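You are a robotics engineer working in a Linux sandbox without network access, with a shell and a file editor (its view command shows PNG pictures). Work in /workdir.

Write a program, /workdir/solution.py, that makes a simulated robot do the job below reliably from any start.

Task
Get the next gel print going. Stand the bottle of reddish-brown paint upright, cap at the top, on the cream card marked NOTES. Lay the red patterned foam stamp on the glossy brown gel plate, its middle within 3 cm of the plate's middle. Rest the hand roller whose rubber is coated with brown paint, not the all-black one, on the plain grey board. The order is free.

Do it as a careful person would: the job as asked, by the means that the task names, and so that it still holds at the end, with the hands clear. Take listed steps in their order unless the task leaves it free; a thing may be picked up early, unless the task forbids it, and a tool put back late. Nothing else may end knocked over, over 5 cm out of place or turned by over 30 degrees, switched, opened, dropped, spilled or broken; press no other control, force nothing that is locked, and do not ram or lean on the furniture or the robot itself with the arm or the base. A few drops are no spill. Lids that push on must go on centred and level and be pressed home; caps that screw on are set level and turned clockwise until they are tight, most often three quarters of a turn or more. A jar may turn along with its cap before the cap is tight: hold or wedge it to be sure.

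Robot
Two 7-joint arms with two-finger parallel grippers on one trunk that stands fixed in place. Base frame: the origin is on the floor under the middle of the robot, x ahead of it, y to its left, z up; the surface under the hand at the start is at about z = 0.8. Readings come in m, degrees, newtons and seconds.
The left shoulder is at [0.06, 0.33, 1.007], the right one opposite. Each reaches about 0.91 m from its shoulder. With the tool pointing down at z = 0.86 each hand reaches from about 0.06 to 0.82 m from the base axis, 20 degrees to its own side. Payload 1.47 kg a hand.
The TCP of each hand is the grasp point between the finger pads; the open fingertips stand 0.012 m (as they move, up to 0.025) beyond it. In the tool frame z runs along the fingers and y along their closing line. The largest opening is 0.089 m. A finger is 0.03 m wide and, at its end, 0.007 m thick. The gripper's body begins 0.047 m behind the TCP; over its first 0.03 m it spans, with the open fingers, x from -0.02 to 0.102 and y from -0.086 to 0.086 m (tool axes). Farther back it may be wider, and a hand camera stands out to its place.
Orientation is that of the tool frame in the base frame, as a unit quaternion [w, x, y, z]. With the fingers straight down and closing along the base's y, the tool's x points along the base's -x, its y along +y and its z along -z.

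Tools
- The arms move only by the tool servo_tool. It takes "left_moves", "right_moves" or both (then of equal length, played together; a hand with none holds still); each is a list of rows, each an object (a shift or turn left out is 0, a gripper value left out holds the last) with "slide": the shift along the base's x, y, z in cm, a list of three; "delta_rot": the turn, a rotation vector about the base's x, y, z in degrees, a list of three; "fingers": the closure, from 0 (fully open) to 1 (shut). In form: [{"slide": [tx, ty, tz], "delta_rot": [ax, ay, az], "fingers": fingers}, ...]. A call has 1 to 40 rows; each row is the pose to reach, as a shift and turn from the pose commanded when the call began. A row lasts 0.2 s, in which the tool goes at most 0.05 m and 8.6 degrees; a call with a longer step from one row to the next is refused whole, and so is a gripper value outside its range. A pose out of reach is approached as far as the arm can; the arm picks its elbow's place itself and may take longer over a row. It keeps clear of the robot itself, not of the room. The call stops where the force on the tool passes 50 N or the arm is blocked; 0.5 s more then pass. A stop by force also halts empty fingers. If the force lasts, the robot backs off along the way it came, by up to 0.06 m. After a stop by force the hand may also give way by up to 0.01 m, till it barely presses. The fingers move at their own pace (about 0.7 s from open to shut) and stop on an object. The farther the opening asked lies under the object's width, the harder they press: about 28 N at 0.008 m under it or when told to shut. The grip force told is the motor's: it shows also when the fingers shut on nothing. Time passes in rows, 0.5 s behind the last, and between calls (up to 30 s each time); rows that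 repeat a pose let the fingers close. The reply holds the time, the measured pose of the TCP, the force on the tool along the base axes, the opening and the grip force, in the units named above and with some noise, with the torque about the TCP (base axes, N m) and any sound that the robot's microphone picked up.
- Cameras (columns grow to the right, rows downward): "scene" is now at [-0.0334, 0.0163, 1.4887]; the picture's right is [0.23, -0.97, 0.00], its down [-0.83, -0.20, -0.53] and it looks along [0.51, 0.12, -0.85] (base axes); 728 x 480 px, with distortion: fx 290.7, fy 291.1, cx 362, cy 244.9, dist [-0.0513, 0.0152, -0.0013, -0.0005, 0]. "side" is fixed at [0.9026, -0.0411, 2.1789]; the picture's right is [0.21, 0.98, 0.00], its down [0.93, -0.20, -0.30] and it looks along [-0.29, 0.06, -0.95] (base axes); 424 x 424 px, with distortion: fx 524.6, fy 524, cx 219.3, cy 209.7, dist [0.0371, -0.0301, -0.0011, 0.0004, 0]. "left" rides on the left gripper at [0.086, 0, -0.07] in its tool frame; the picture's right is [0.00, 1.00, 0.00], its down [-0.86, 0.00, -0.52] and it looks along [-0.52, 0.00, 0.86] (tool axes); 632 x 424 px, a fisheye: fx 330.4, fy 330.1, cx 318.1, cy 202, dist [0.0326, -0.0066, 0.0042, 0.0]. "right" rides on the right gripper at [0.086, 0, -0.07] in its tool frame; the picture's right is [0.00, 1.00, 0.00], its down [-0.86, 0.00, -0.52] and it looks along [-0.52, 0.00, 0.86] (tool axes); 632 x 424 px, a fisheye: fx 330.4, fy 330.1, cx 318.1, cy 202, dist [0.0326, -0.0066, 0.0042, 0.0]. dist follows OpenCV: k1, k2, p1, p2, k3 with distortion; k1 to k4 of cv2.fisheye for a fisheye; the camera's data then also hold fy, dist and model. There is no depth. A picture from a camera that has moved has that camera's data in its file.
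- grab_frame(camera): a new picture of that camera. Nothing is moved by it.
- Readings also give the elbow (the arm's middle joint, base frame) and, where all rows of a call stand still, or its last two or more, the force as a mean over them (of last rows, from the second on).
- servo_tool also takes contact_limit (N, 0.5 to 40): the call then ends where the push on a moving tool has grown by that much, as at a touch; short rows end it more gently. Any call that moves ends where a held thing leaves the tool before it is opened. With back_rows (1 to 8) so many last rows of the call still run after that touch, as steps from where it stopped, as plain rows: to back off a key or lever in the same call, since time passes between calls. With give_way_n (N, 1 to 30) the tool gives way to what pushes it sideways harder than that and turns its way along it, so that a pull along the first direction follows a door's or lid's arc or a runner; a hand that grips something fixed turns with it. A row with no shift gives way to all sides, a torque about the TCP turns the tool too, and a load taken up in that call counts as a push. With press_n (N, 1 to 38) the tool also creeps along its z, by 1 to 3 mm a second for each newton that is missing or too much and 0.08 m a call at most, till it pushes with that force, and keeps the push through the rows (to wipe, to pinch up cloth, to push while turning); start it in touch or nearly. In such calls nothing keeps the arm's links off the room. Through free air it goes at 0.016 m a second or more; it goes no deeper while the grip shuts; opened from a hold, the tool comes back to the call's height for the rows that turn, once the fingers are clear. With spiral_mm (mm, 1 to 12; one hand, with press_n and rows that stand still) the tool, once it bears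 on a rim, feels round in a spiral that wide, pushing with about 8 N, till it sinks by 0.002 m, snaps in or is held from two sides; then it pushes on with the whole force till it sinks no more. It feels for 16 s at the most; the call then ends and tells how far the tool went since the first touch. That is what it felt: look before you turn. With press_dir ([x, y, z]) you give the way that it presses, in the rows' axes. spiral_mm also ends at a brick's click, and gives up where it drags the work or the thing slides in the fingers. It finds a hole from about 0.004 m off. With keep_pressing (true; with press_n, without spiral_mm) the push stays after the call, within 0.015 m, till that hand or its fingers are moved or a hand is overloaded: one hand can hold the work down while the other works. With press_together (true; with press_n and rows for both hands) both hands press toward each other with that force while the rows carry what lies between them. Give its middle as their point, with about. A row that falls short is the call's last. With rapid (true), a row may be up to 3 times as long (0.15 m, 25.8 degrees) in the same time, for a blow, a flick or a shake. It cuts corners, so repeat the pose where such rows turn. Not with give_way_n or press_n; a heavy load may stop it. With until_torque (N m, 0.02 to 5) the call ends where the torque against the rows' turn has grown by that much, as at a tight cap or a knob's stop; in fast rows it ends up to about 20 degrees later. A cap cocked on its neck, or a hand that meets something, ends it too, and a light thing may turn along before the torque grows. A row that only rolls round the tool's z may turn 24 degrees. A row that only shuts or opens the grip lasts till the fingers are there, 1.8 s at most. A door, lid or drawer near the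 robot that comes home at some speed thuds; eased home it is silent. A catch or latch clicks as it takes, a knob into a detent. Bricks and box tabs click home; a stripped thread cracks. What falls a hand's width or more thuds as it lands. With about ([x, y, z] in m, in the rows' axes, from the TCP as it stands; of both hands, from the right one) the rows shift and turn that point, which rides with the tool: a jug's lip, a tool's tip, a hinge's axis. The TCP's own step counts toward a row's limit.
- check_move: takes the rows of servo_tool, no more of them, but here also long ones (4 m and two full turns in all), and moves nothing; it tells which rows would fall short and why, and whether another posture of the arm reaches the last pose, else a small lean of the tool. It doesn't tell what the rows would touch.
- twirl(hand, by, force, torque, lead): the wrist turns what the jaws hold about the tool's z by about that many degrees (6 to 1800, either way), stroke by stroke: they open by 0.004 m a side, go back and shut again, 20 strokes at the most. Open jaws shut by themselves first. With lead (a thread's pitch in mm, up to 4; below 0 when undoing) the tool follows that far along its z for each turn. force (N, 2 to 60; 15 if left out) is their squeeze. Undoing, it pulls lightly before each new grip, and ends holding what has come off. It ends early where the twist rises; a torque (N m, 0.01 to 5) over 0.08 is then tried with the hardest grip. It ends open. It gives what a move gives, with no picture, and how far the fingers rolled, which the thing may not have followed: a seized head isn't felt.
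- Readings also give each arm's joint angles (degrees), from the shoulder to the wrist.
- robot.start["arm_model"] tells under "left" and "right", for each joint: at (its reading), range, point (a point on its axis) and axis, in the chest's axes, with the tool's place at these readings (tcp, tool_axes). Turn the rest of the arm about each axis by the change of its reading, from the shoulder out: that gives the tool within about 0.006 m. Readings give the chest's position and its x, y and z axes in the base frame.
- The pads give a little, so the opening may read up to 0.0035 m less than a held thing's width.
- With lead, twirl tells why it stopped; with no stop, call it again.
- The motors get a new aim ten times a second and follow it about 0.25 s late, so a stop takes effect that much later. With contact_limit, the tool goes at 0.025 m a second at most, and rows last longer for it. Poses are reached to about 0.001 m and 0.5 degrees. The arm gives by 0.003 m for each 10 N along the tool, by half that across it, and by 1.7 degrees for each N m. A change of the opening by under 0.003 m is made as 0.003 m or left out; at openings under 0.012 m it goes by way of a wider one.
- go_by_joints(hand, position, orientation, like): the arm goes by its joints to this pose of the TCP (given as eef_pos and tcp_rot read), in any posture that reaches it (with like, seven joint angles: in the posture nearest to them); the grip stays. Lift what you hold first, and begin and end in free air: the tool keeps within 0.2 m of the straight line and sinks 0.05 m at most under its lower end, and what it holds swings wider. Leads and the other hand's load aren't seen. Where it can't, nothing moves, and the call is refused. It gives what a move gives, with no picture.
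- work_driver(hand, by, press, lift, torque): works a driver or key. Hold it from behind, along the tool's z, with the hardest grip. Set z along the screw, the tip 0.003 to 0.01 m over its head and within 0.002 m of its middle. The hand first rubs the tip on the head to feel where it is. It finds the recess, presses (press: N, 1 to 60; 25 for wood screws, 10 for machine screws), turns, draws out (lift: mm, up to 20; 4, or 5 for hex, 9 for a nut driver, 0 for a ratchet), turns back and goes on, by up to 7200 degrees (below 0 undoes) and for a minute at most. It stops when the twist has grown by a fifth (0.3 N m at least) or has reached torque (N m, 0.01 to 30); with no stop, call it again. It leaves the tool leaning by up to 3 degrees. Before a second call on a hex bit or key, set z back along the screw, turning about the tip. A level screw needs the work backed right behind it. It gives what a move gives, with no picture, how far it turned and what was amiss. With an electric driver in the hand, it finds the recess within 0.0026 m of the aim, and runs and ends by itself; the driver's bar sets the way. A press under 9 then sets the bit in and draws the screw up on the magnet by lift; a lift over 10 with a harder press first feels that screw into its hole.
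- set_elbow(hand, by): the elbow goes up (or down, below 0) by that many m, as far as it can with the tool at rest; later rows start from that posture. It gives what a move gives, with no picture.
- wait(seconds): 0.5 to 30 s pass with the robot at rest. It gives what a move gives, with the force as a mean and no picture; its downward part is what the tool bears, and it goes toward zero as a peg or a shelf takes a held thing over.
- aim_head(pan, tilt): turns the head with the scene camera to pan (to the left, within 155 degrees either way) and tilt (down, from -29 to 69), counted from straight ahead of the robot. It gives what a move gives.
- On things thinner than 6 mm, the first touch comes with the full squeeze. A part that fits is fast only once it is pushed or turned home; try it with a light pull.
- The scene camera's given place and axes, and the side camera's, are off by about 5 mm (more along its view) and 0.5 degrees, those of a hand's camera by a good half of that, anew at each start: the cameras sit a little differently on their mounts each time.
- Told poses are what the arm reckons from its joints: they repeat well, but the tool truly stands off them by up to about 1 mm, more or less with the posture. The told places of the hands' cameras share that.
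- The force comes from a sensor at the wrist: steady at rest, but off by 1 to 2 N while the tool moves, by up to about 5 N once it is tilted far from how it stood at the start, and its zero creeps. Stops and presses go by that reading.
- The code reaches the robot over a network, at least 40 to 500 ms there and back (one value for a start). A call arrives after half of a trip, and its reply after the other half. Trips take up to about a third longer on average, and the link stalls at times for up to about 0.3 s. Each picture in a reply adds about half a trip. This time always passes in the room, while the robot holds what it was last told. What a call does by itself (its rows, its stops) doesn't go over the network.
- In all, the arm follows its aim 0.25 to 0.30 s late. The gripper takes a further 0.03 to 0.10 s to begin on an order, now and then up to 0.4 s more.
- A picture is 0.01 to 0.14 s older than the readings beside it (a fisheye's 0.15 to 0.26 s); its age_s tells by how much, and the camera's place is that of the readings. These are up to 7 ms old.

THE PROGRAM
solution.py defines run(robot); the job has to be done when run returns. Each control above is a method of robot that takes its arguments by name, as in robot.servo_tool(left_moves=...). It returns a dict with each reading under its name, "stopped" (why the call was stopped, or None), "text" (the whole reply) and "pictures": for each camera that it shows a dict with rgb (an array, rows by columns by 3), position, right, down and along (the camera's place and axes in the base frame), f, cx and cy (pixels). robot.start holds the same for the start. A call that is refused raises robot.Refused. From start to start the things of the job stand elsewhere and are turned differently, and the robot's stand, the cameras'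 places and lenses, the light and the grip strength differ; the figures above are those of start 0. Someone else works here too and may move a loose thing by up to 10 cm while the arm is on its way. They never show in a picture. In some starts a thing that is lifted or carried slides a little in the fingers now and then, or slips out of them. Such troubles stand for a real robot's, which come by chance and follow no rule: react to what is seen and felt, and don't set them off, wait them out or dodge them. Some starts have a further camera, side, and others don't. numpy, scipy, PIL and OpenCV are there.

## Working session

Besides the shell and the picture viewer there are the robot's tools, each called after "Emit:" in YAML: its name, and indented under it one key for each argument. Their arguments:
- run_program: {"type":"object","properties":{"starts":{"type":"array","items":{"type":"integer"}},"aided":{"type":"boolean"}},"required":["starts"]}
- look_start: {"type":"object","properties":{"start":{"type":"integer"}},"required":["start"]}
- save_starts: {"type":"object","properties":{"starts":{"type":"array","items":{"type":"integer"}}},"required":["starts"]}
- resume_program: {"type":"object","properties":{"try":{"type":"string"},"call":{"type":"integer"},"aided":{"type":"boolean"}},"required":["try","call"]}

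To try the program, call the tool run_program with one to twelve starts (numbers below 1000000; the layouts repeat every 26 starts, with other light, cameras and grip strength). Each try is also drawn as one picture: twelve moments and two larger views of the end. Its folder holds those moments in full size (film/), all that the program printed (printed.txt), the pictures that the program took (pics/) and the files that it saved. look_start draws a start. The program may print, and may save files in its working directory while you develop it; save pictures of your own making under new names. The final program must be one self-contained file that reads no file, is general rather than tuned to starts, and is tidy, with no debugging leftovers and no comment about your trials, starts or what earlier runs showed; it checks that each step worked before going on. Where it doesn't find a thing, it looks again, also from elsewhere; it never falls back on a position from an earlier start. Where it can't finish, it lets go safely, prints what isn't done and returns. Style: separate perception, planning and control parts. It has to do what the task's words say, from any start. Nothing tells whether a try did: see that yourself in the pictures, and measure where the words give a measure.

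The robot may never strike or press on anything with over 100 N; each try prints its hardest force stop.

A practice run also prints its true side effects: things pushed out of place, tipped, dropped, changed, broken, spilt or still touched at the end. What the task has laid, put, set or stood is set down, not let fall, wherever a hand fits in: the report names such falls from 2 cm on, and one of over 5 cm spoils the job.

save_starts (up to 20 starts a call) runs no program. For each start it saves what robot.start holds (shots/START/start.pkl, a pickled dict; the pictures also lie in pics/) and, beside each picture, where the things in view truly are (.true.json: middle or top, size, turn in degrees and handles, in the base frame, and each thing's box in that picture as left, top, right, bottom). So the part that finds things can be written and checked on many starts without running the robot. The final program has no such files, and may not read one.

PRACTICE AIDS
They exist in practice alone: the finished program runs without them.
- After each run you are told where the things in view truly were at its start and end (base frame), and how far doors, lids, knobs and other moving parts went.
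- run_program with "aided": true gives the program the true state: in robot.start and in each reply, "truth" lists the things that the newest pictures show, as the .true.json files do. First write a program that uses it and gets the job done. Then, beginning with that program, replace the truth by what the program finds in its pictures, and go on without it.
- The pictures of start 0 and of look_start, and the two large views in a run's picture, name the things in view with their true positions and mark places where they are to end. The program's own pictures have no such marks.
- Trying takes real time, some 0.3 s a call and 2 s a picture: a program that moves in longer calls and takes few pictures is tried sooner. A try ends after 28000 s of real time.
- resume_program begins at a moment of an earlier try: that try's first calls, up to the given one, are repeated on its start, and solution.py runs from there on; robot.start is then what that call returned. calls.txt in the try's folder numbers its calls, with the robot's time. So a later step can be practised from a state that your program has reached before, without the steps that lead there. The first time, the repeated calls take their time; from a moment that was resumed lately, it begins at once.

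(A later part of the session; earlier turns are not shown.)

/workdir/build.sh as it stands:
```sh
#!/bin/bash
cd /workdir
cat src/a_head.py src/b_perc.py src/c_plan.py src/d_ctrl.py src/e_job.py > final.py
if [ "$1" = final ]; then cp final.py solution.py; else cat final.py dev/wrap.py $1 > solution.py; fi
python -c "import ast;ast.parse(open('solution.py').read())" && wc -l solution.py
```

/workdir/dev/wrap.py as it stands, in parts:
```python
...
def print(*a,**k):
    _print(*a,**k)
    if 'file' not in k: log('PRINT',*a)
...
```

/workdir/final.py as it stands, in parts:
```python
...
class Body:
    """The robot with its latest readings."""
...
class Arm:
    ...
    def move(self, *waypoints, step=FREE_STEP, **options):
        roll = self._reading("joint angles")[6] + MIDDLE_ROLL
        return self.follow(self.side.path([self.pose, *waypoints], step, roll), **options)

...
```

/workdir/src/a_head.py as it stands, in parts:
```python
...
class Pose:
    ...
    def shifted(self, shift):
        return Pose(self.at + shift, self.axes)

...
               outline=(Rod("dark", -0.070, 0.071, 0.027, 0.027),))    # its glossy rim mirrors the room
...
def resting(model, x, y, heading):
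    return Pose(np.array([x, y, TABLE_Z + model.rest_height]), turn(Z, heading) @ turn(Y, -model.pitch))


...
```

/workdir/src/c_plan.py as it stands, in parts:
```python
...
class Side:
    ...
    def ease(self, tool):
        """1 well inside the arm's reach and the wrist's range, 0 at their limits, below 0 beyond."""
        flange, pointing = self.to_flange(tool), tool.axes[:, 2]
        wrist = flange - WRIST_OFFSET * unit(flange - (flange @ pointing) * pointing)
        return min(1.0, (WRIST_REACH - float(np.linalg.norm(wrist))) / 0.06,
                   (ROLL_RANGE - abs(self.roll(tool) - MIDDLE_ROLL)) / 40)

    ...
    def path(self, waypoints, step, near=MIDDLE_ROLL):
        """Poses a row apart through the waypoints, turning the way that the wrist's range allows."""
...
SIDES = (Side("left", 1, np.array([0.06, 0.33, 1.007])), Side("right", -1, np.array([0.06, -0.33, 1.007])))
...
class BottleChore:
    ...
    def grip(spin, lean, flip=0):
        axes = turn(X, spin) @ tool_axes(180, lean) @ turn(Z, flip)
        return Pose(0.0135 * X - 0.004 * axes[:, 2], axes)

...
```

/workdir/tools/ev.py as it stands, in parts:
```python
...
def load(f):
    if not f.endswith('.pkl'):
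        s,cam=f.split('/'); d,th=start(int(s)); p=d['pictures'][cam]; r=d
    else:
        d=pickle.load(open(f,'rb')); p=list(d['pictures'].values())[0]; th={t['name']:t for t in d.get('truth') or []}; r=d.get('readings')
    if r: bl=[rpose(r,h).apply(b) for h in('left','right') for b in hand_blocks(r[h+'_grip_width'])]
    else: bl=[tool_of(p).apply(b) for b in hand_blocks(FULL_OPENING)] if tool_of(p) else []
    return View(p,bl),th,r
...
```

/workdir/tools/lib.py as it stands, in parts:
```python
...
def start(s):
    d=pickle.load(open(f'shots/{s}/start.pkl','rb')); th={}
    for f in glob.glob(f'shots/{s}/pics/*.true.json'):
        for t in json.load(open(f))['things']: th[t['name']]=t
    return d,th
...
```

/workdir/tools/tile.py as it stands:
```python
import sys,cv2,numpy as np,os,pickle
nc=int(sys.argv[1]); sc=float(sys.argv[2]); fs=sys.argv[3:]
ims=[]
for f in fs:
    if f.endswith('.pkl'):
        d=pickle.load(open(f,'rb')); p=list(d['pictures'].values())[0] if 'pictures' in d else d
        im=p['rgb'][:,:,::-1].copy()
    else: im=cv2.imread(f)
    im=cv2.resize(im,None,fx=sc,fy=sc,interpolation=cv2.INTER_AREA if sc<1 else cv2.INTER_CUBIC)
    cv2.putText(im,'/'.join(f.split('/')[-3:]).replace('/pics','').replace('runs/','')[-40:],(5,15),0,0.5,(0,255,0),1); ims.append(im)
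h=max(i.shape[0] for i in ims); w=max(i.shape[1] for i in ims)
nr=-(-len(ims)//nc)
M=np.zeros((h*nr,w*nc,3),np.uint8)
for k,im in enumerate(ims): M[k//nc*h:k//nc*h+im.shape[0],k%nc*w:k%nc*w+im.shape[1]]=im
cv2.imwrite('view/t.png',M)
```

```bash
cd /workdir && sed -n 7,23p runs/010_start4/log.txt | cut -c1-120; sed -n '94,117p;172,226p' runs/010_start4/log.txt | grep -E "snap|see|TRUE|feel" | cut -c1-140;  sed -n '88,100p;124,185p' runs/010_start6/log.txt | grep -E "snap|see|TRUE|feel" | cut -c1-140; sed -n 74,84p runs/010_start5/log.txt | cut -c1-140
```

```text
   see roller q0.97 [ 0.334 -0.051] 0 err [ 7. -1.] 0.5 
   see card q0.96 [0.807 0.097] 6 err [13.  3.] 0.8 
   see bottle q1.00 [ 0.555 -0.06 ] -179 err [ 8. -0.] 0.6 
[6] t25 L n12   [0.4333, 0.4138, 0.9996] q7 -91.7 F [-0.5, -1.0, 0.3] w 0.0888 0.1 
[8] snap 2 left
   see stamp q0.47 [0.456 0.375] 170 err [ 8. -3.] -0.3 REJECTED
[9] t31 L n14   [0.4323, 0.2702, 1.0001] q7 -81.6 F [0.0, 0.4, -0.2] w 0.0888 0.0 
[11] snap 3 left
   see stamp q0.61 [0.453 0.369] 171 err [ 5. -9.] 1.2 
[12] t36 L n14   [0.4345, 0.4012, 0.9996] q7 -90.3 F [-0.7, -0.8, 0.2] w 0.0888 0.0 
[14] snap 4 left
   see stamp q0.47 [0.456 0.375] 169 err [ 8. -3.] -0.5 REJECTED
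[15] t42 L n12   [0.4938, 0.1869, 1.0003] q7 -108.0 F [-0.6, -0.3, 0.7] w 0.0888 0.0 
[17] snap 5 left
   see plate q0.50 [0.489 0.147] -0 err [ 9. -3.] -0.0 
[18] t45 L n1  f0.00 [0.4938, 0.187, 1.0003] q7 -108.0 F [-0.6, -0.4, 0.7] w 0.0888 0.1 
[19] t50 L n21   [0.4525, 0.3691, 0.9549] q7 -10.7 F [-0.1, 0.0, 0.0] w 0.0888 0.0 
[85] t166 L n21 feel  [0.3719, -0.1877, 0.8304] q7 -59.7 F [0.1, -0.1, -1.0] w 0.018 20.6 STOP 13 (left hand): the force on the tool changed
      TRUE sienna brayer [0.375, -0.177, 0.835] -> [0.375, -0.178, 0.816] yaw 164.0 -> 164.0 tilt 2  in left: [-11.  -0.  14.]
[90] snap 23 left
   see roller q0.84 [ 0.375 -0.188] -106 err [ 2. -5.] -0.4 
[93] snap 24 left
   see board q0.55 [ 0.37  -0.186] 75 err [ 1. -2.] -0.4 
[96] snap 25 left
   see bottle q0.84 [ 0.551 -0.065] -180 err [ 3. -5.] 0.1 
[99] snap 26 left
   see card q0.95 [0.802 0.095] 6 err [8. 1.] 0.6 
[104] snap 27 left
   see bottle q0.59 [ 0.546 -0.061] -177 err [-1. -1.] 2.6 
[107] snap 28 left
   see bottle q0.21 [ 0.546 -0.059] -175 err [-1.  1.] 4.8 REJECTED
[160] snap 41 left
   see bottle q0.79 [ 0.553 -0.066] -179 err [ 5. -6.] 1.0 
[163] snap 42 left
   see card q0.94 [0.802 0.095] 6 err [8. 1.] 0.6 
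[166] snap 43 left
   see stamp q0.72 [0.456 0.381] 170 err [8. 3.] 0.1 
[169] snap 44 left
   see plate q0.45 [0.483 0.146] -0 err [ 3. -4.] -0.5 
[172] snap 45 left
   see roller q0.82 [ 0.378 -0.187] -106 err [ 4. -4.] -0.4 
[175] snap 46 left
   see board q0.46 [ 0.348 -0.155] 165 err [-21.  29.] 89.8 
[179] snap 47 left
   see roller q0.70 [ 0.375 -0.185] -107 err [ 2. -1.] -1.5 
[182] snap 48 left
   see roller q0.63 [ 0.374 -0.185] -108 err [ 1. -1.] -2.1 
[183] t356 L n18 feel  [0.3731, -0.1877, 0.8276] q7 -83.4 F [-0.5, 0.3, 0.2] w 0.0452 0.0 
      TRUE sienna brayer [0.377, -0.178, 0.815] -> [0.356, -0.157, 0.837] yaw 163.0 -> 76.0 tilt 2  in left: [-11.  -0.  12.]
[186] t368 L n21 feel  [0.3463, -0.1547, 0.8278] q7 -166.9 F [0.0, -0.4, 0.2] w 0.018 21.1 STOP 14 (left hand): the force on the tool change
      TRUE sienna brayer [0.356, -0.157, 0.837] -> [0.356, -0.157, 0.815] yaw 76.0 -> 76.0 tilt 2  in left: [-10.   0.  12.]
[191] snap 49 left
   see roller q0.87 [ 0.35  -0.162] 166 err [ 1. -7.] -0.1 
[194] snap 50 left
   see board q0.59 [ 0.369 -0.186] 73 err [-1. -1.] -1.3 
[198] snap 51 left
   see roller q0.80 [ 0.348 -0.158] 165 err [-1. -2.] -0.8 
[201] snap 52 left
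   see roller q0.72 [ 0.348 -0.158] 166 err [-1. -2.] -0.1 
[202] t396 L n18 feel  [0.3457, -0.1576, 0.8278] q7 -165.8 F [-0.4, 0.0, 0.4] w 0.0448 0.1 
      TRUE sienna brayer [0.356, -0.16, 0.814] -> [0.371, -0.179, 0.836] yaw 75.0 -> 162.0 tilt 1  in left: [-10.  -0.  13.]
[205] t408 L n21 feel  [0.3679, -0.1889, 0.829] q7 -81.6 F [-0.2, 0.0, 0.2] w 0.018 20.4 STOP 13 (left hand): the force on the tool changed 
      TRUE sienna brayer [0.371, -0.179, 0.836] -> [0.371, -0.179, 0.815] yaw 162.0 -> 162.0 tilt 2  in left: [-11.  -0.  14.]
      TRUE sienna brayer [0.435, -0.332, 0.835] -> [0.435, -0.332, 0.815] yaw -119.0 -> -119.0 tilt 2  in right: [-5.  0. 15.]
[82] snap 18 right
   see roller q0.88 [ 0.439 -0.333] -28 err [-3.  2.] 0.7 
[85] snap 19 right
   see board q0.53 [ 0.431 -0.336] 152 err [ 1. -3.] -0.1 
[88] snap 20 right
   see bottle q0.95 [ 0.597 -0.06 ] -179 err [-2.  0.] 0.9 
[116] snap 26 left
   see bottle^ q0.80 [ 0.751 -0.044] 41 err [-4. -4.] 0.0 
[120] snap 27 right
   see card q0.61 [0.929 0.037] 169 err [173.  77.] -129.7 REJECTED
[123] snap 28 right
   see stamp^ q0.98 [0.525 0.154] 0 err [-2. -1.] 0.2 
[126] snap 29 right
   see plate q0.56 [0.526 0.147] 0 err [-4. -3.] 0.1 
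[129] snap 30 right
   see roller q0.92 [ 0.438 -0.334] -28 err [-3.  2.] 0.5 
[132] snap 31 right
   see board q0.62 [ 0.396 -0.317] 152 err [-34.  16.] 0.1 
[136] snap 32 right
   see roller q0.92 [ 0.437 -0.333] -29 err [-5.  3.] 0.5 
[139] snap 33 right
   see roller q0.89 [ 0.437 -0.333] -29 err [-5.  2.] 0.5 
[140] t299 R n18 feel  [0.4381, -0.3345, 0.8282] q7 31.5 F [-0.4, 0.8, -0.1] w 0.0451 0.1 
      TRUE sienna brayer [0.435, -0.332, 0.815] -> [0.395, -0.316, 0.837] yaw -118.0 -> -118.0 tilt 2  in right: [-5. -1. 12.]
[143] t306 R n21 feel  [0.3985, -0.3187, 0.8281] q7 35.7 F [0.1, 0.5, 0.2] w 0.0185 27.3 STOP 13 (right hand): the force on the tool changed
      TRUE sienna brayer [0.395, -0.316, 0.837] -> [0.395, -0.317, 0.815] yaw -118.0 -> -118.0 tilt 2  in right: [-4.  0. 13.]
[148] snap 34 right
   see roller q0.89 [ 0.399 -0.318] -28 err [-2.  2.] 0.4 
[151] snap 35 right
   see board q0.62 [ 0.425 -0.333] 152 err [-5.  0.] 0.1 
[155] snap 36 right
   see roller q0.89 [ 0.397 -0.318] -28 err [-4.  3.] 0.2 
[158] snap 37 right
   see roller q0.90 [ 0.397 -0.318] -28 err [-4.  2.] 0.2 
[159] t330 R n18 feel  [0.3991, -0.3189, 0.8282] q7 34.1 F [-0.3, 0.7, 0.0] w 0.0451 0.1 
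      TRUE sienna brayer [0.395, -0.317, 0.815] -> [0.423, -0.332, 0.837] yaw -118.0 -> -118.0 tilt 2  in right: [-5.  0. 13.]
[162] t337 R n22 feel  [0.4271, -0.3343, 0.8287] q7 30.9 F [-0.1, 0.6, 0.2] w 0.0185 27.9 STOP 14 (right hand): the force on the tool change
      TRUE sienna brayer [0.423, -0.332, 0.837] -> [0.423, -0.332, 0.815] yaw -118.0 -> -118.0 tilt 2  in right: [-5. -0. 14.]
[167] snap 38 right
   see roller q0.92 [ 0.427 -0.334] -28 err [-2.  1.] 0.4 
[170] snap 39 right
[66] t124 R n6   [0.3668, -0.0569, 0.9079] q7 -121.1 F [0.0, 0.0, 0.0] w 0.0451 0.0 
[68] snap 15 right
   see roller q0.95 [ 0.366 -0.056] 163 err [ 1. -2.] 0.6 
[69] t130 R n18 feel  [0.3632, -0.0555, 0.8283] q7 -124.0 F [0.1, 0.3, 0.0] w 0.0451 0.0 
[70] t131 R n1  f1.00 [0.3631, -0.0555, 0.8284] q7 -124.1 F [-0.1, 0.2, 0.0] w 0.0181 28.0 
[71] t137 R n25   [0.3905, -0.2331, 0.8489] q7 -92.0 F [0.6, 0.3, -0.7] w 0.0181 28.4 
      TRUE sienna brayer [0.371, -0.058, 0.813] -> [0.394, -0.241, 0.833] yaw 72.0 -> 22.0 tilt 10  in right: [-9.  0. 16.]
[72] t140 R n21 feel  [0.3905, -0.2326, 0.8303] q7 -93.1 F [0.0, 0.0, 0.4] w 0.0181 28.0 STOP 12 (right hand): the force on the tool changed
      TRUE sienna brayer [0.394, -0.241, 0.833] -> [0.394, -0.24, 0.815] yaw 22.0 -> 22.0 tilt 2  in right: [-9.  1. 15.]
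[73] t141 R n1  f0.49 [0.3905, -0.2326, 0.8302] q7 -93.1 F [0.2, 0.2, 0.0] w 0.0447 0.0 
[74] t143 R n8   [0.3919, -0.2356, 0.9305] q7 -90.0 F [0.1, 0.2, -0.2] w 0.0447 0.0 
```

```bash
cd /workdir && python tools/vis.py 010_start4,2:STAMP 010_start1,5:STAMP 010_start4,44:PLATE 010_start4,46:BOARD 010_start6,31:BOARD 010_start4,28:BOTTLE; cp view/t.png view/t1.png; python tools/tile.py 3 0.9 runs/010_start4/snap_02_* runs/010_start4/snap_46_* runs/010_start6/snap_31_*; python - <<'E'
import cv2,numpy as np
a=cv2.imread('/workdir/view/t1.png'); b=cv2.imread('/workdir/view/t.png'); b=cv2.resize(b,(a.shape[1],b.shape[0]*a.shape[1]//b.shape[1]))
cv2.imwrite('/workdir/view/t.png',np.concatenate([a,b]))
E
```

```text
010_start4,2:STAMP 0.47 [0.4555 0.3755 0.808 ] 169.7 (array([ 8., -3.]), -0.3)
010_start1,5:STAMP 0.45 [0.4001 0.4005 0.808 ] 16.2 (array([1., 5.]), 0.2)
010_start4,44:PLATE 0.45 [0.4832 0.1455 0.809 ] -0.1 (array([ 3., -5.]), -0.1)
010_start4,46:BOARD 0.47 [ 0.3752 -0.1864  0.802 ] 74.3 (array([ 6., -2.]), -0.7)
010_start6,31:BOARD 0.62 [ 0.3958 -0.3174  0.802 ] 152.1 (array([-34.,  16.]), 0.1)
010_start4,28:BOTTLE 0.2 [ 0.494  -0.0109  0.829 ] -92.5 (array([-54.,  49.]), 87.5)
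```

View /workdir/view/t.png

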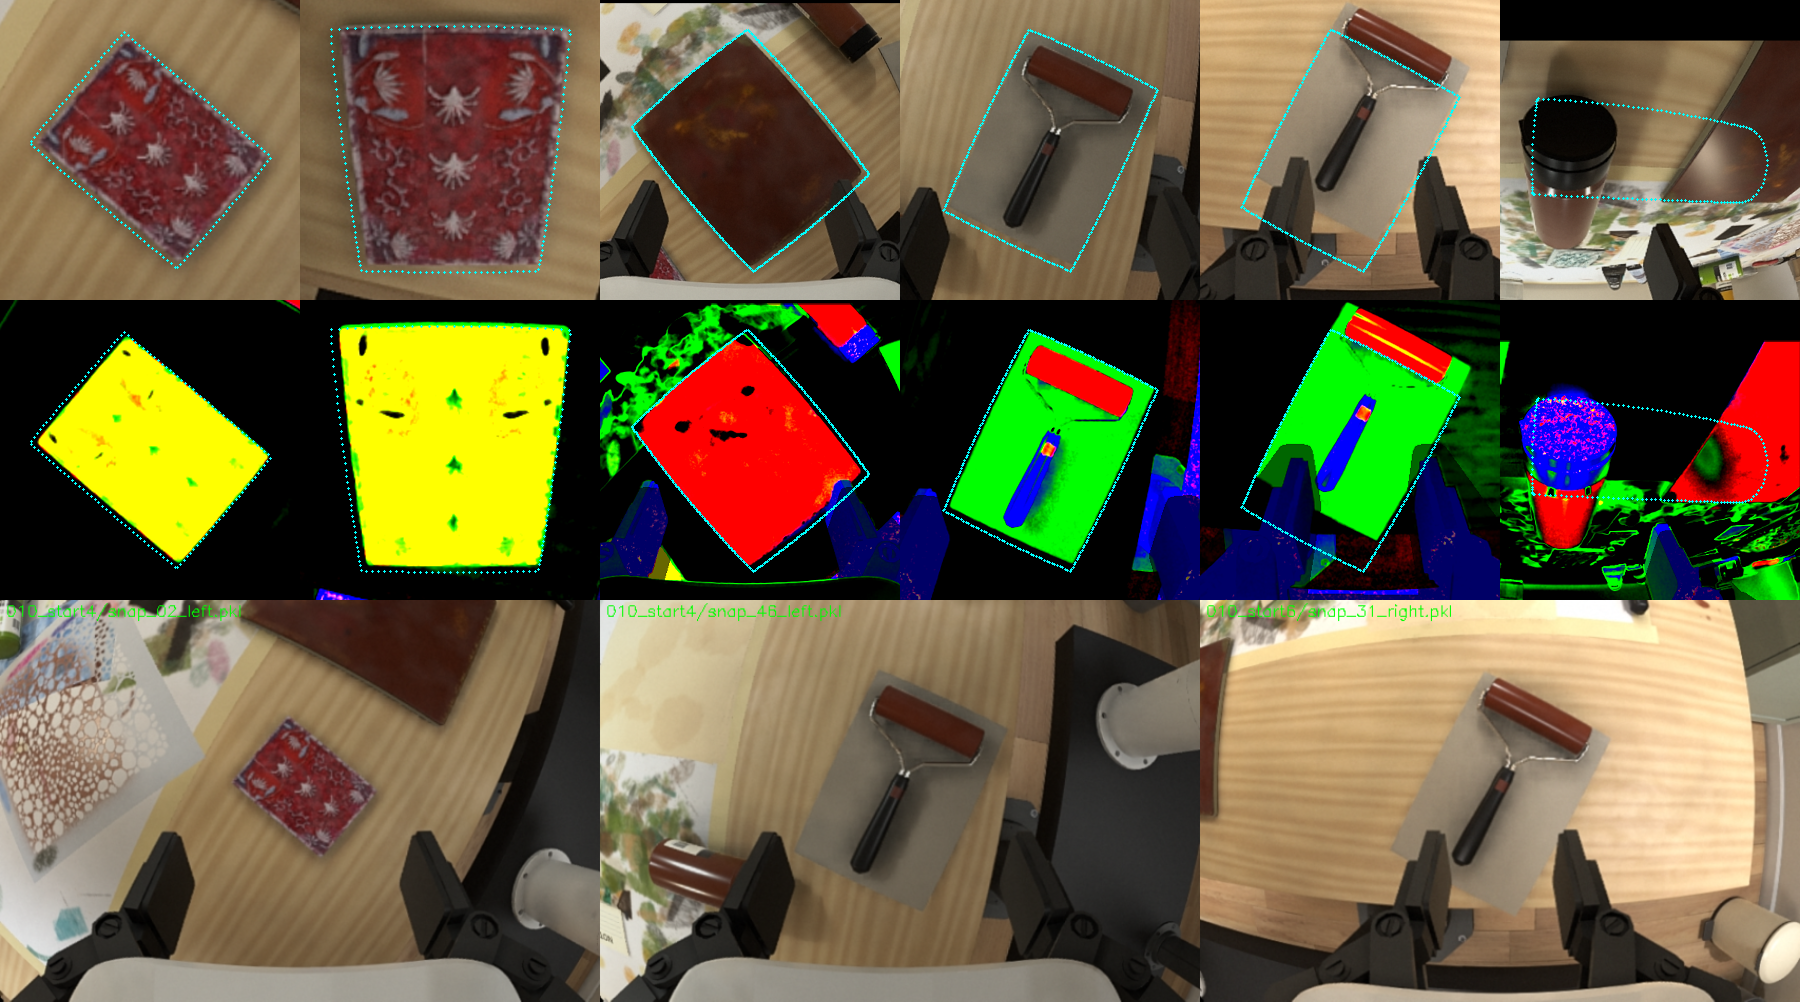

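```bash
cd /workdir && cat > dev/x1.py <<'E'
def run(robot):
    body=Body(robot); arm=body.arms[SIDES[0]]
    b=resting(BOTTLE,0.597,-0.11,180)
    print(body.readings['left_joint angles'],body.readings['left_elbow'])
    for lean in (28,18):
        pick=b@BottleChore.grip(0,lean); start=arm.pose
        rows=[{"slide": (100 * (p.at - start.at)).tolist(),"delta_rot": np.degrees(Rotation.from_matrix(p.axes @ start.axes.T).as_rotvec()).tolist()} for p in arm.side.path([start,pick],0.02)]
        r=robot.check_move(left_moves=rows); print(lean,arm.side.ease(pick),{k:v for k,v in r.items() if k!='truth'})
    pick=b@BottleChore.grip(0,28)
    try: arm.move(pick.shifted(-0.02*pick.axes[:,2]),step=0.01)
    except Setback as e: print(e)
    print(body.readings['text'][:900])
E
./build.sh dev/x1.py; sed -n 111,114p runs/010_start1/calls.txt | cut -c1-200
```

```text
1172 solution.py
111 223.2 s servo_tool
112 224.6 s wait
113 224.9 s grab_frame
114 227.4 s servo_tool
```

Emit:
resume_program:
  try: "010_start1"
  call: 112

```text
start 1: the program ran to its end; ended at 228 s after 3 calls; force stops 0; side effects: none; picture: runs/011_start1/film.png
truly, at the start (base frame, m): burnt sienna paint bottle middle [0.602, -0.11, 0.829], turned -90.0 degrees; chipboard journal card middle [0.802, 0.107, 0.801], turned -28.0 degrees; damask foam stamp middle [0.399, 0.396, 0.804], turned 106.0 degrees; gel plate face top [0.53, 0.1, 0.809], turned -90.0 degrees; sienna brayer middle [0.37, -0.1, 0.813], turned -90.0 degrees; greyboard cover middle [0.415, -0.286, 0.801], turned -62.0 degrees; sienna brayer roller middle [0.45, -0.1, 0.816], turned to -2.6 degrees (shut 0.0, open 360.0); burnt sienna paint bottle lid middle [0.53, -0.11, 0.829], turned to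 0.0 degrees (shut 0.0, open 150.0); gel printing plate middle [0.53, 0.1, 0.804], turned -90.0 degrees
truly, at the end (base frame, m): burnt sienna paint bottle middle [0.602, -0.11, 0.829], turned -90.0 degrees; chipboard journal card middle [0.802, 0.107, 0.801], turned -28.0 degrees; damask foam stamp middle [0.399, 0.396, 0.804], turned 106.0 degrees; gel plate face top [0.53, 0.1, 0.809], turned -90.0 degrees; sienna brayer middle [0.426, -0.282, 0.816], turned 119.0 degrees; greyboard cover middle [0.415, -0.286, 0.801], turned -62.0 degrees; burnt sienna paint bottle lid middle [0.53, -0.11, 0.829], turned to 0.0 degrees (shut 0.0, open 150.0); gel printing plate middle [0.53, 0.1, 0.804], turned -90.0 degrees; bottom tea-dyed page middle [0.76, -0.335, 0.8], its own corners [[0.617, -0.232, 0.8], [0.624, -0.448, 0.801], [0.903, -0.438, 0.8], [0.896, -0.222, 0.8]], 100% lying open; middle tea-dyed page middle [0.763, -0.339, 0.801], its own corners [[0.624, -0.23, 0.8], [0.622, -0.446, 0.801], [0.901, -0.448, 0.8], [0.903, -0.232, 0.801]], 100% lying open; sienna brayer roller middle [0.356, -0.321, 0.818], turned to -3.6 degrees (shut 0.0, open 360.0); top tea-dyed page middle [0.766, -0.343, 0.801], its own corners [[0.632, -0.228, 0.801], [0.621, -0.444, 0.801], [0.9, -0.458, 0.801], [0.911, -0.243, 0.801]], 100% lying open; wave foam stamp middle [0.905, -0.081, 0.803], turned -99.0 degrees; spare black brayer middle [0.718, -0.54, 0.813], turned -87.0 degrees
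truly, parts that move: sienna brayer roller turns from 0 (shut) to 360 (open) degrees: -2.6 at the start, -3.6 to -2.6 on the way, -3.6 at the end; burnt sienna paint bottle lid turns from 0 (shut) to 150 (open) degrees: 0 at the start, 0 to 0 on the way, 0 at the end; lime green paint bottle lid turns from 0 (shut) to 150 (open) degrees: 0 at the start, 0 to 0 on the way, 0 at the end
[175.2, -65.7, -94.8, 93.1, -93.9, 83.9, -89.6] [0.3319, 0.2999, 1.124]
28 1.0 {'stopped': None, 'text': 'left hand would fall short: row 5 (row 5: joint 1 at its end (1 is at the shoulder); short by 0.008 m and 0.0 degrees; another posture of the arm reaches the last pose)', 'left hand would fall short': 'row 5 (row 5: joint 1 at its end (1 is at the shoulder); short by 0.008 m and 0.0 degrees; another posture of the arm reaches the last pose)', 'pictures': {}}
18 1.0 {'stopped': None, 'text': 'left hand would fall short: row 2, 3, 4, 5 (row 2: joint 1 at its end (1 is at the shoulder); short by 0.016 m and 2.0 degrees; another posture of the arm reaches the last pose)', 'left hand would fall short': 'row 2, 3, 4, 5 (row 2: joint 1 at its end (1 is at the shoulder); short by 0.016 m and 2.0 degrees; another posture of the arm reaches the last pose)', 'pictures': {}}
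clock: 227.7
left_eef_pos: [0.5723, -0.1103, 0.8498]
left_tcp_rot: [0.24, 0.0, 0.971, 0.001]
left_ft_force: [1.9, -0.6, 1.2]
left_wrist_torque: [0.12, 0.32, 0.06]
left_grip_width: 0.0888
left_finger_force: 0.1
left_joint angles: [175.5, -77.8, -92.7, 90.4, -105.5, 85.6, -93.0]
left_elbow: [0.3499, 0.2999, 1.066]
right_eef_pos: [0.2199, -0.62, 1.077]
right_tcp_rot: [-0.003, 0.969, 0.248, 0.0]
right_ft_force: [0.2, 0.0, 0.0]
right_wrist_torque: [0.0, 0.03, 0.01]
right_grip_width: 0.0449
right_finger_force: 0.1
right_joint angles: [22.0, -59.1, -47.1, 121.6, -39.8, 103.3, -46.5]
right_elbow: [-0.1421, -0.453, 1.188]
left joints allow a turn about the tool's z of: [80.0, -270.0]
chest position: [0.0, -0.0, 1.007]
chest axes: [[1.0, 0.0, 0.0], [0.0, 1.0, 0.0], [0.0, 0.0, 1.0]]
head pan, tilt: [0.1, 51.9]
```

```bash
cd /workdir && python - <<'E'
import pickle,glob,numpy as np
np.set_printoptions(precision=0,suppress=True,linewidth=200)
for s in range(0,26,3):
    d=pickle.load(open(f'shots/{s}/start.pkl','rb')); print(s,np.array(d['left_joint angles']),np.array(d['right_joint angles']))
for f in sorted(glob.glob('runs/010_start3/snap_*')):
    d=pickle.load(open(f,'rb')); r=d['readings']; h=f.split('_')[-1][:-4]
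    if h=='scene': h='left'
    print(f[-14:-4].ljust(10),r[h+'_eef_pos'],np.array(r[h+'_joint angles']),r[h+'_elbow'])
A={'left':[],'right':[]}
for f in glob.glob('runs/0[01][09]_start*/snap_*'):
    r=pickle.load(open(f,'rb'))['readings']
    for h in A: A[h].append(r[h+'_joint angles'])
for h in A: a=np.array(A[h]); print(h,a.min(0),a.max(0))
E
```

```text
0 [  64.  -23.  -41.  115.  -15.   83. -153.] [  83.  -19.  -51.  120.  -15.   73. -141.]
3 [  61.  -32.  -23.  120.  -12.   90. -139.] [  54.  -10.  -25.  119.   -4.   70. -149.]
6 [  38.  -22.  -16.  126.   -6.   75. -156.] [  63.  -31.  -25.  121.  -13.   88. -138.]
9 [  43.   -9.  -15.  118.   -2.   71. -151.] [ -83.   35.  105.  108.  -34.   83. -150.]
12 [  37.  -24.  -16.  128.   -7.   76. -156.] [  59.  -23.  -21.  117.   -8.   85. -139.]
15 [  68.  -24.  -47.  116.  -17.   81. -153.] [  81.  -30.  -49.  125.  -23.   76. -139.]
18 [  40.  -13.  -14.  117.   -3.   76. -153.] [  77.  -37.  -45.  123.  -25.   85. -139.]
21 [  40.  -12.  -13.  113.   -3.   79. -152.] [  80.  -32.  -46.  119.  -23.   85. -139.]
24 [  39.  -18.  -14.  117.   -4.   80. -154.] [  78.  -38.  -42.  115.  -24.   94. -140.]
p_01_scene [0.2195, 0.6196, 1.0768] [  0. -43. -41. 124. -27.  91. -62.] [-0.113, 0.3652, 1.2469]
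ap_02_left [0.2917, 0.4914, 1.0005] [ -6. -68. -41. 158. -15.  62. -46.] [-0.1991, 0.3381, 1.1539]
ap_03_left [0.4727, 0.1818, 0.9998] [ 62. -24. -50. 134.  14.  50. -75.] [0.0562, 0.425, 1.289]
ap_04_left [0.3279, 0.4853, 0.9547] [  9. -38. -34. 147. -22.  68. -13.] [-0.0821, 0.3811, 1.2642]
ap_05_left [0.3263, 0.4844, 0.8942] [  8. -33. -38. 154. -24.  56. -14.] [-0.06, 0.3801, 1.275]
ap_06_left [0.4433, 0.1509, 0.9991] [ 31. -28.  -1. 148. -27.  35.  49.] [-0.016, 0.376, 1.2911]
ap_07_left [0.4434, 0.151, 1.0001] [ 31. -28.  -1. 148. -28.  34.  49.] [-0.018, 0.3779, 1.29]
ap_08_left [0.3314, -0.0642, 1.0002] [ 44. -15.  17. 136. -27.  37.  60.] [0.0302, 0.3369, 1.3029]
ap_09_left [0.3651, -0.3022, 1.0001] [ 55.  33.  23.  76. -43.  59.  71.] [0.1589, 0.1539, 1.2261]
p_10_right [0.3705, -0.0747, 0.968] [ 13. -16.  25. 132.   8.  60. -11.] [0.022, -0.3159, 1.302]
p_11_right [0.3744, -0.0769, 0.9079] [ 12. -10.  26. 138.   6.  50. -10.] [0.0481, -0.309, 1.3041]
p_12_right [0.369, -0.2962, 0.9998] [ -2. -59.  17. 165.  -1.  46.  31.] [-0.1651, -0.3061, 1.1999]
p_13_right [0.369, -0.2962, 0.9998] [ -2. -59.  17. 165.  -1.  46.  31.] [-0.1651, -0.3061, 1.1999]
p_14_right [0.5036, -0.0645, 1.0002] [-13. -12.  47. 130. -16.  32.  47.] [0.0448, -0.2869, 1.3011]
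ap_15_left [0.7286, 0.1579, 0.9996] [ 141.  -57. -102.   80.  -41.   58.  -29.] [0.288, 0.4489, 1.157]
ap_16_left [0.4687, -0.0608, 0.9562] [160. -38. -94. 112. -70.  68. -88.] [0.2489, 0.3439, 1.2371]
ap_17_left [0.4946, -0.0608, 0.9033] [ 165.  -42. -103.  111.  -77.   64.  -86.] [0.2719, 0.3342, 1.2159]
ap_18_left [0.6396, 0.0397, 1.0001] [ 173.  -53. -102.   75.  -80.   97.  -78.] [0.305, 0.3091, 1.1739]
ap_19_left [0.7337, 0.166, 0.9998] [141. -70. -87.  76. -60.  69. -23.] [0.306, 0.4639, 1.108]
ap_20_left [0.693, 0.217, 0.9534] [113. -94. -88. 110. -71.  34. -24.] [0.2211, 0.58, 0.9901]
ap_21_left [0.7207, 0.2331, 0.9532] [122. -98. -79.  91. -55.  54. -50.] [0.2561, 0.551, 0.9741]
ap_22_left [0.7451, 0.184, 0.9241] [133. -99. -80.  80. -52.  57. -57.] [0.295, 0.5089, 0.9691]
ap_23_left [0.7026, 0.2242, 0.9541] [115. -97. -84. 104. -64.  43. -36.] [0.2319, 0.571, 0.976]
ap_24_left [0.7321, 0.2358, 0.9525] [127. -99. -77.  82. -52.  62. -57.] [0.2751, 0.5329, 0.9749]
ap_25_left [0.7069, 0.2259, 0.9539] [117. -98. -82. 101. -62.  46. -40.] [0.2369, 0.5669, 0.9741]
ap_26_left [0.721, 0.2321, 0.9526] [122. -99. -79.  91. -55.  55. -50.] [0.257, 0.55, 0.9709]
ap_27_left [0.7395, 0.1829, 0.9243] [ 129. -100.  -82.   86.  -56.   51.  -51.] [0.2839, 0.5218, 0.9659]
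ap_28_left [0.6393, 0.0397, 1.0001] [ 173.  -53. -101.   75.  -80.   97.  -78.] [0.3059, 0.309, 1.1739]
ap_29_left [0.7341, 0.1662, 0.9994] [140. -71. -86.  77. -61.  68. -23.] [0.3052, 0.4681, 1.1039]
ap_30_left [0.457, 0.1975, 1.0003] [ 92. -77. -63. 140. -59.  65.  -3.] [0.1179, 0.6089, 1.0939]
ap_31_left [0.458, 0.1849, 0.9995] [ 94. -76. -63. 139. -59.  65.  -2.] [0.1281, 0.6029, 1.1032]
p_32_right [0.3849, -0.3428, 1.0005] [ 19. -46. -34. 151.   6.  57. -71.] [-0.101, -0.418, 1.242]
p_33_right [0.3868, -0.345, 0.9992] [ 20. -45. -35. 150.   6.  57. -72.] [-0.097, -0.4191, 1.2442]
left [ -66. -101. -157.   71. -127.    1. -163.] [175.  62.  59. 167.  93. 155.  85.]
right [ -38.  -71. -157.   71.  -47.   19. -157.] [136.  72.  47. 166.  94. 105.  84.]
```

```bash
cd /workdir && ls && wc -l src/* dev/* tools/* && cat build.sh && cat src/a_head.py
```

```text
build.sh
dev
final.py
pics
runs
shots
solution.py
src
start0
tools
view
  193 src/a_head.py
  324 src/b_perc.py
  222 src/c_plan.py
  167 src/d_ctrl.py
  190 src/e_job.py
   47 dev/base.py
   18 dev/e1.py
   35 dev/e2.py
   22 dev/e3.py
   86 dev/e4.py
   22 dev/e5.py
    6 dev/v1.py
   17 dev/v2.py
   17 dev/v3.py
   64 dev/wrap.py
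   12 dev/x1.py
   24 tools/col.py
   25 tools/ev.py
    9 tools/ev1.py
    9 tools/ev2.py
   24 tools/evb.py
   26 tools/lib.py
   13 tools/mont.py
   21 tools/plan1.py
    2 tools/pr.sh
   11 tools/rep.py
   13 tools/summ.py
   15 tools/tile.py
   21 tools/vis.py
 1655 total
#!/bin/bash
cd /workdir
cat src/a_head.py src/b_perc.py src/c_plan.py src/d_ctrl.py src/e_job.py > final.py
if [ "$1" = final ]; then cp final.py solution.py; else cat final.py dev/wrap.py $1 > solution.py; fi
python -c "import ast;ast.parse(open('solution.py').read())" && wc -l solution.py
"""Set up a gel print: foam stamp onto the gel plate, brown roller onto the grey board,
paint bottle upright onto the NOTES card.

Parts: geometry and models, perception, planning, control, and the job that joins them.
Lengths are in metres, angles in degrees, and places in the robot's base frame.
"""
import itertools
import math
from dataclasses import dataclass, replace

import cv2
import numpy as np
from scipy.optimize import minimize
from scipy.spatial.transform import Rotation

# ======================================================================================
# Geometry and models
# ======================================================================================

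X, Y, Z = np.eye(3)
TABLE_Z = 0.8
WORK_AREA = (0.15, 1.05, -0.80, 0.85)   # x from, x to, y from, y to


def unit(v):
    return v / (np.linalg.norm(v, axis=-1, keepdims=True) + 1e-12)


def turn(axis, degrees):
    return Rotation.from_rotvec(np.asarray(axis, float) * math.radians(degrees)).as_matrix()


def bearing(v):
    return math.degrees(math.atan2(v[1], v[0]))


def heading_vector(degrees):
    return turn(Z, degrees) @ X


def wrap(degrees, period=360.0):
    return (degrees + period / 2) % period - period / 2


def flat_distance(a, b):
    return math.hypot(a[0] - b[0], a[1] - b[1])


def box_distance(excess):
    """Signed distance from a box, given how far points lie beyond its faces along each axis."""
    return np.linalg.norm(np.maximum(excess, 0), axis=-1) + np.minimum(excess.max(-1), 0)


@dataclass(frozen=True, eq=False)
class Pose:
    """A place and three axes (the columns of `axes`)."""
    at: np.ndarray
    axes: np.ndarray

    def __matmul__(self, other):
        return Pose(self.apply(other.at), self.axes @ other.axes)

    def apply(self, points):
        return np.asarray(points, float) @ self.axes.T + self.at

    def inverse(self):
        return Pose(-self.axes.T @ self.at, self.axes.T)

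    def shifted(self, shift):
        return Pose(self.at + shift, self.axes)

    def at_height(self, z):
        return self.shifted((z - self.at[2]) * Z)

    def angle_to(self, other):
        return math.degrees(Rotation.from_matrix(other.axes @ self.axes.T).magnitude())

    @property
    def heading(self):
        return bearing(self.axes[:, 0])


@dataclass(frozen=True)
class Sheet:
    """The top face of a flat thing, long along x."""
    colour: str
    length: float
    width: float

    def corners(self):
        return np.array([[1, 1, 0], [-1, 1, 0], [-1, -1, 0], [1, -1, 0]]) * [self.length / 2, self.width / 2, 0]

    def skin(self, eye):
        steps = np.linspace(-0.42, 0.42, 9)
        return np.array([[a * self.length, b * self.width, 0] for a in steps for b in steps])

    def beyond_edges(self, points):
        return abs(points[..., :2]) - [self.length / 2, self.width / 2]

    def distance(self, points):
        return box_distance(np.column_stack([self.beyond_edges(points), points[:, 2]]))


@dataclass(frozen=True)
class Rod:
    """A round part that lies along x, or along y at x = `across_at`."""
    colour: str
    start: float
    end: float
    start_radius: float
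    end_radius: float
    across_at: float = None

    def frame(self):
        return Pose(np.zeros(3), np.eye(3)) if self.across_at is None else Pose(self.across_at * X, turn(Z, 90))

    def _points(self, shares, angles):
        share, angle = (grid.ravel() for grid in np.meshgrid(shares, angles))
        radius = self.start_radius + share * (self.end_radius - self.start_radius)
        along = self.start + share * (self.end - self.start)
        return self.frame().apply(np.stack([along, radius * np.cos(angle), radius * np.sin(angle)], -1))

    def corners(self):
        return self._points([0, 1], np.radians(np.arange(0, 360, 10)))

    def skin(self, eye):
        """Points on the side that faces the eye."""
        _, y, z = self.frame().inverse().apply(eye)
        return self._points(np.linspace(0.1, 0.9, 9), math.atan2(z, y) + np.radians([-45, -25, 0, 25, 45]))

    def distance(self, points):
        x, y, z = self.frame().inverse().apply(points).T
        return box_distance(np.column_stack([np.maximum(self.start - x, x - self.end),
                                             np.hypot(y, z) - max(self.start_radius, self.end_radius)]))


@dataclass(frozen=True)
class Model:
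    """What a thing looks like, and how it rests on the table."""
    name: str
    parts: tuple
    rest_height: float      # of its origin over the table
    period: float           # the least turn about the vertical after which it looks the same
    outline: tuple = ()     # the parts whose outline is fitted, where these are not `parts`
    pitch: float = 0.0      # of its x over the level
    slant: float = 0.0      # off the vertical, from which it is seen best

    def corners(self):
        return np.concatenate([part.corners() for part in self.parts])


BOTTLE_RADIUS, BOTTLE_LENGTH = 0.029, 0.144
STAMP = Model("stamp", (Sheet("red", 0.117, 0.088),), 0.008, 180)
PLATE = Model("plate", (Sheet("brown", 0.253, 0.202),), 0.009, 180)
BOARD = Model("board", (Sheet("grey", 0.210, 0.148),), 0.002, 180)
CARD = Model("card", (Sheet("cream", 0.127, 0.076),), 0.002, 360)
ROLLER = Model("roller", (Rod("black", -0.087, 0.016, 0.0105, 0.008),
                          Rod("brown", -0.052, 0.052, 0.016, 0.016, across_at=0.073)), 0.014, 360, pitch=2.0)
BOTTLE = Model("bottle", (Rod("brown", -0.072, 0.046, BOTTLE_RADIUS, BOTTLE_RADIUS),
                          Rod("black", 0.046, 0.072, BOTTLE_RADIUS, BOTTLE_RADIUS)), BOTTLE_RADIUS, 360,
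               outline=(Rod("dark", -0.070, 0.071, 0.027, 0.027),))    # its glossy rim mirrors the room
UPRIGHT_BOTTLE = replace(BOTTLE, rest_height=BOTTLE_LENGTH / 2, period=0, pitch=90.0, slant=60.0)
STAMP_ON_PLATE = replace(STAMP, rest_height=STAMP.rest_height + PLATE.rest_height)


def resting(model, x, y, heading):
    return Pose(np.array([x, y, TABLE_Z + model.rest_height]), turn(Z, heading) @ turn(Y, -model.pitch))


# The gripper, in the tool frame.
FULL_OPENING = 0.089
HAND_CAMERA = np.array([0.086, 0.0, -0.07])
HAND_CAMERA_TILT = 31.2


def fingertip_reach(opening):
    """How far the fingertips stand beyond the TCP; their linkage pushes them out as they close."""
    link, spread = 0.055, 0.0355
    return 0.012 + math.sqrt(link ** 2 - (spread - (FULL_OPENING - opening) / 2) ** 2) - math.sqrt(link ** 2 - spread ** 2)


def hand_blocks(opening):
    """The hand as convex blocks: fingers, their linkages, palm, body and camera."""
    inner, tip = opening / 2, fingertip_reach(opening)
    finger = [(inner, tip), (inner + 0.007, tip), (inner + 0.012, tip - 0.025), (inner + 0.021, -0.03), (inner, -0.03)]
    linkage = [(inner, -0.025), (inner + 0.021, -0.025), (inner + 0.04, -0.05), (0.02, -0.06)]
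    blocks = [[(x, side * y, z) for x in (-0.015, 0, 0.015) for y, z in profile]
              for side in (-1, 1) for profile in (finger, linkage)]
    boxes = [((-0.02, 0.02), (-0.055, -0.02, 0.02, 0.055), (-0.047, -0.06)),
             ((-0.04, 0.04), (-0.055, 0.055), (-0.085, -0.2)),
             ((0.05, 0.075, 0.102), (-0.025, 0, 0.025), (-0.047, -0.1))]
    return [np.array(block) for block in blocks + [list(itertools.product(*box)) for box in boxes]]
```

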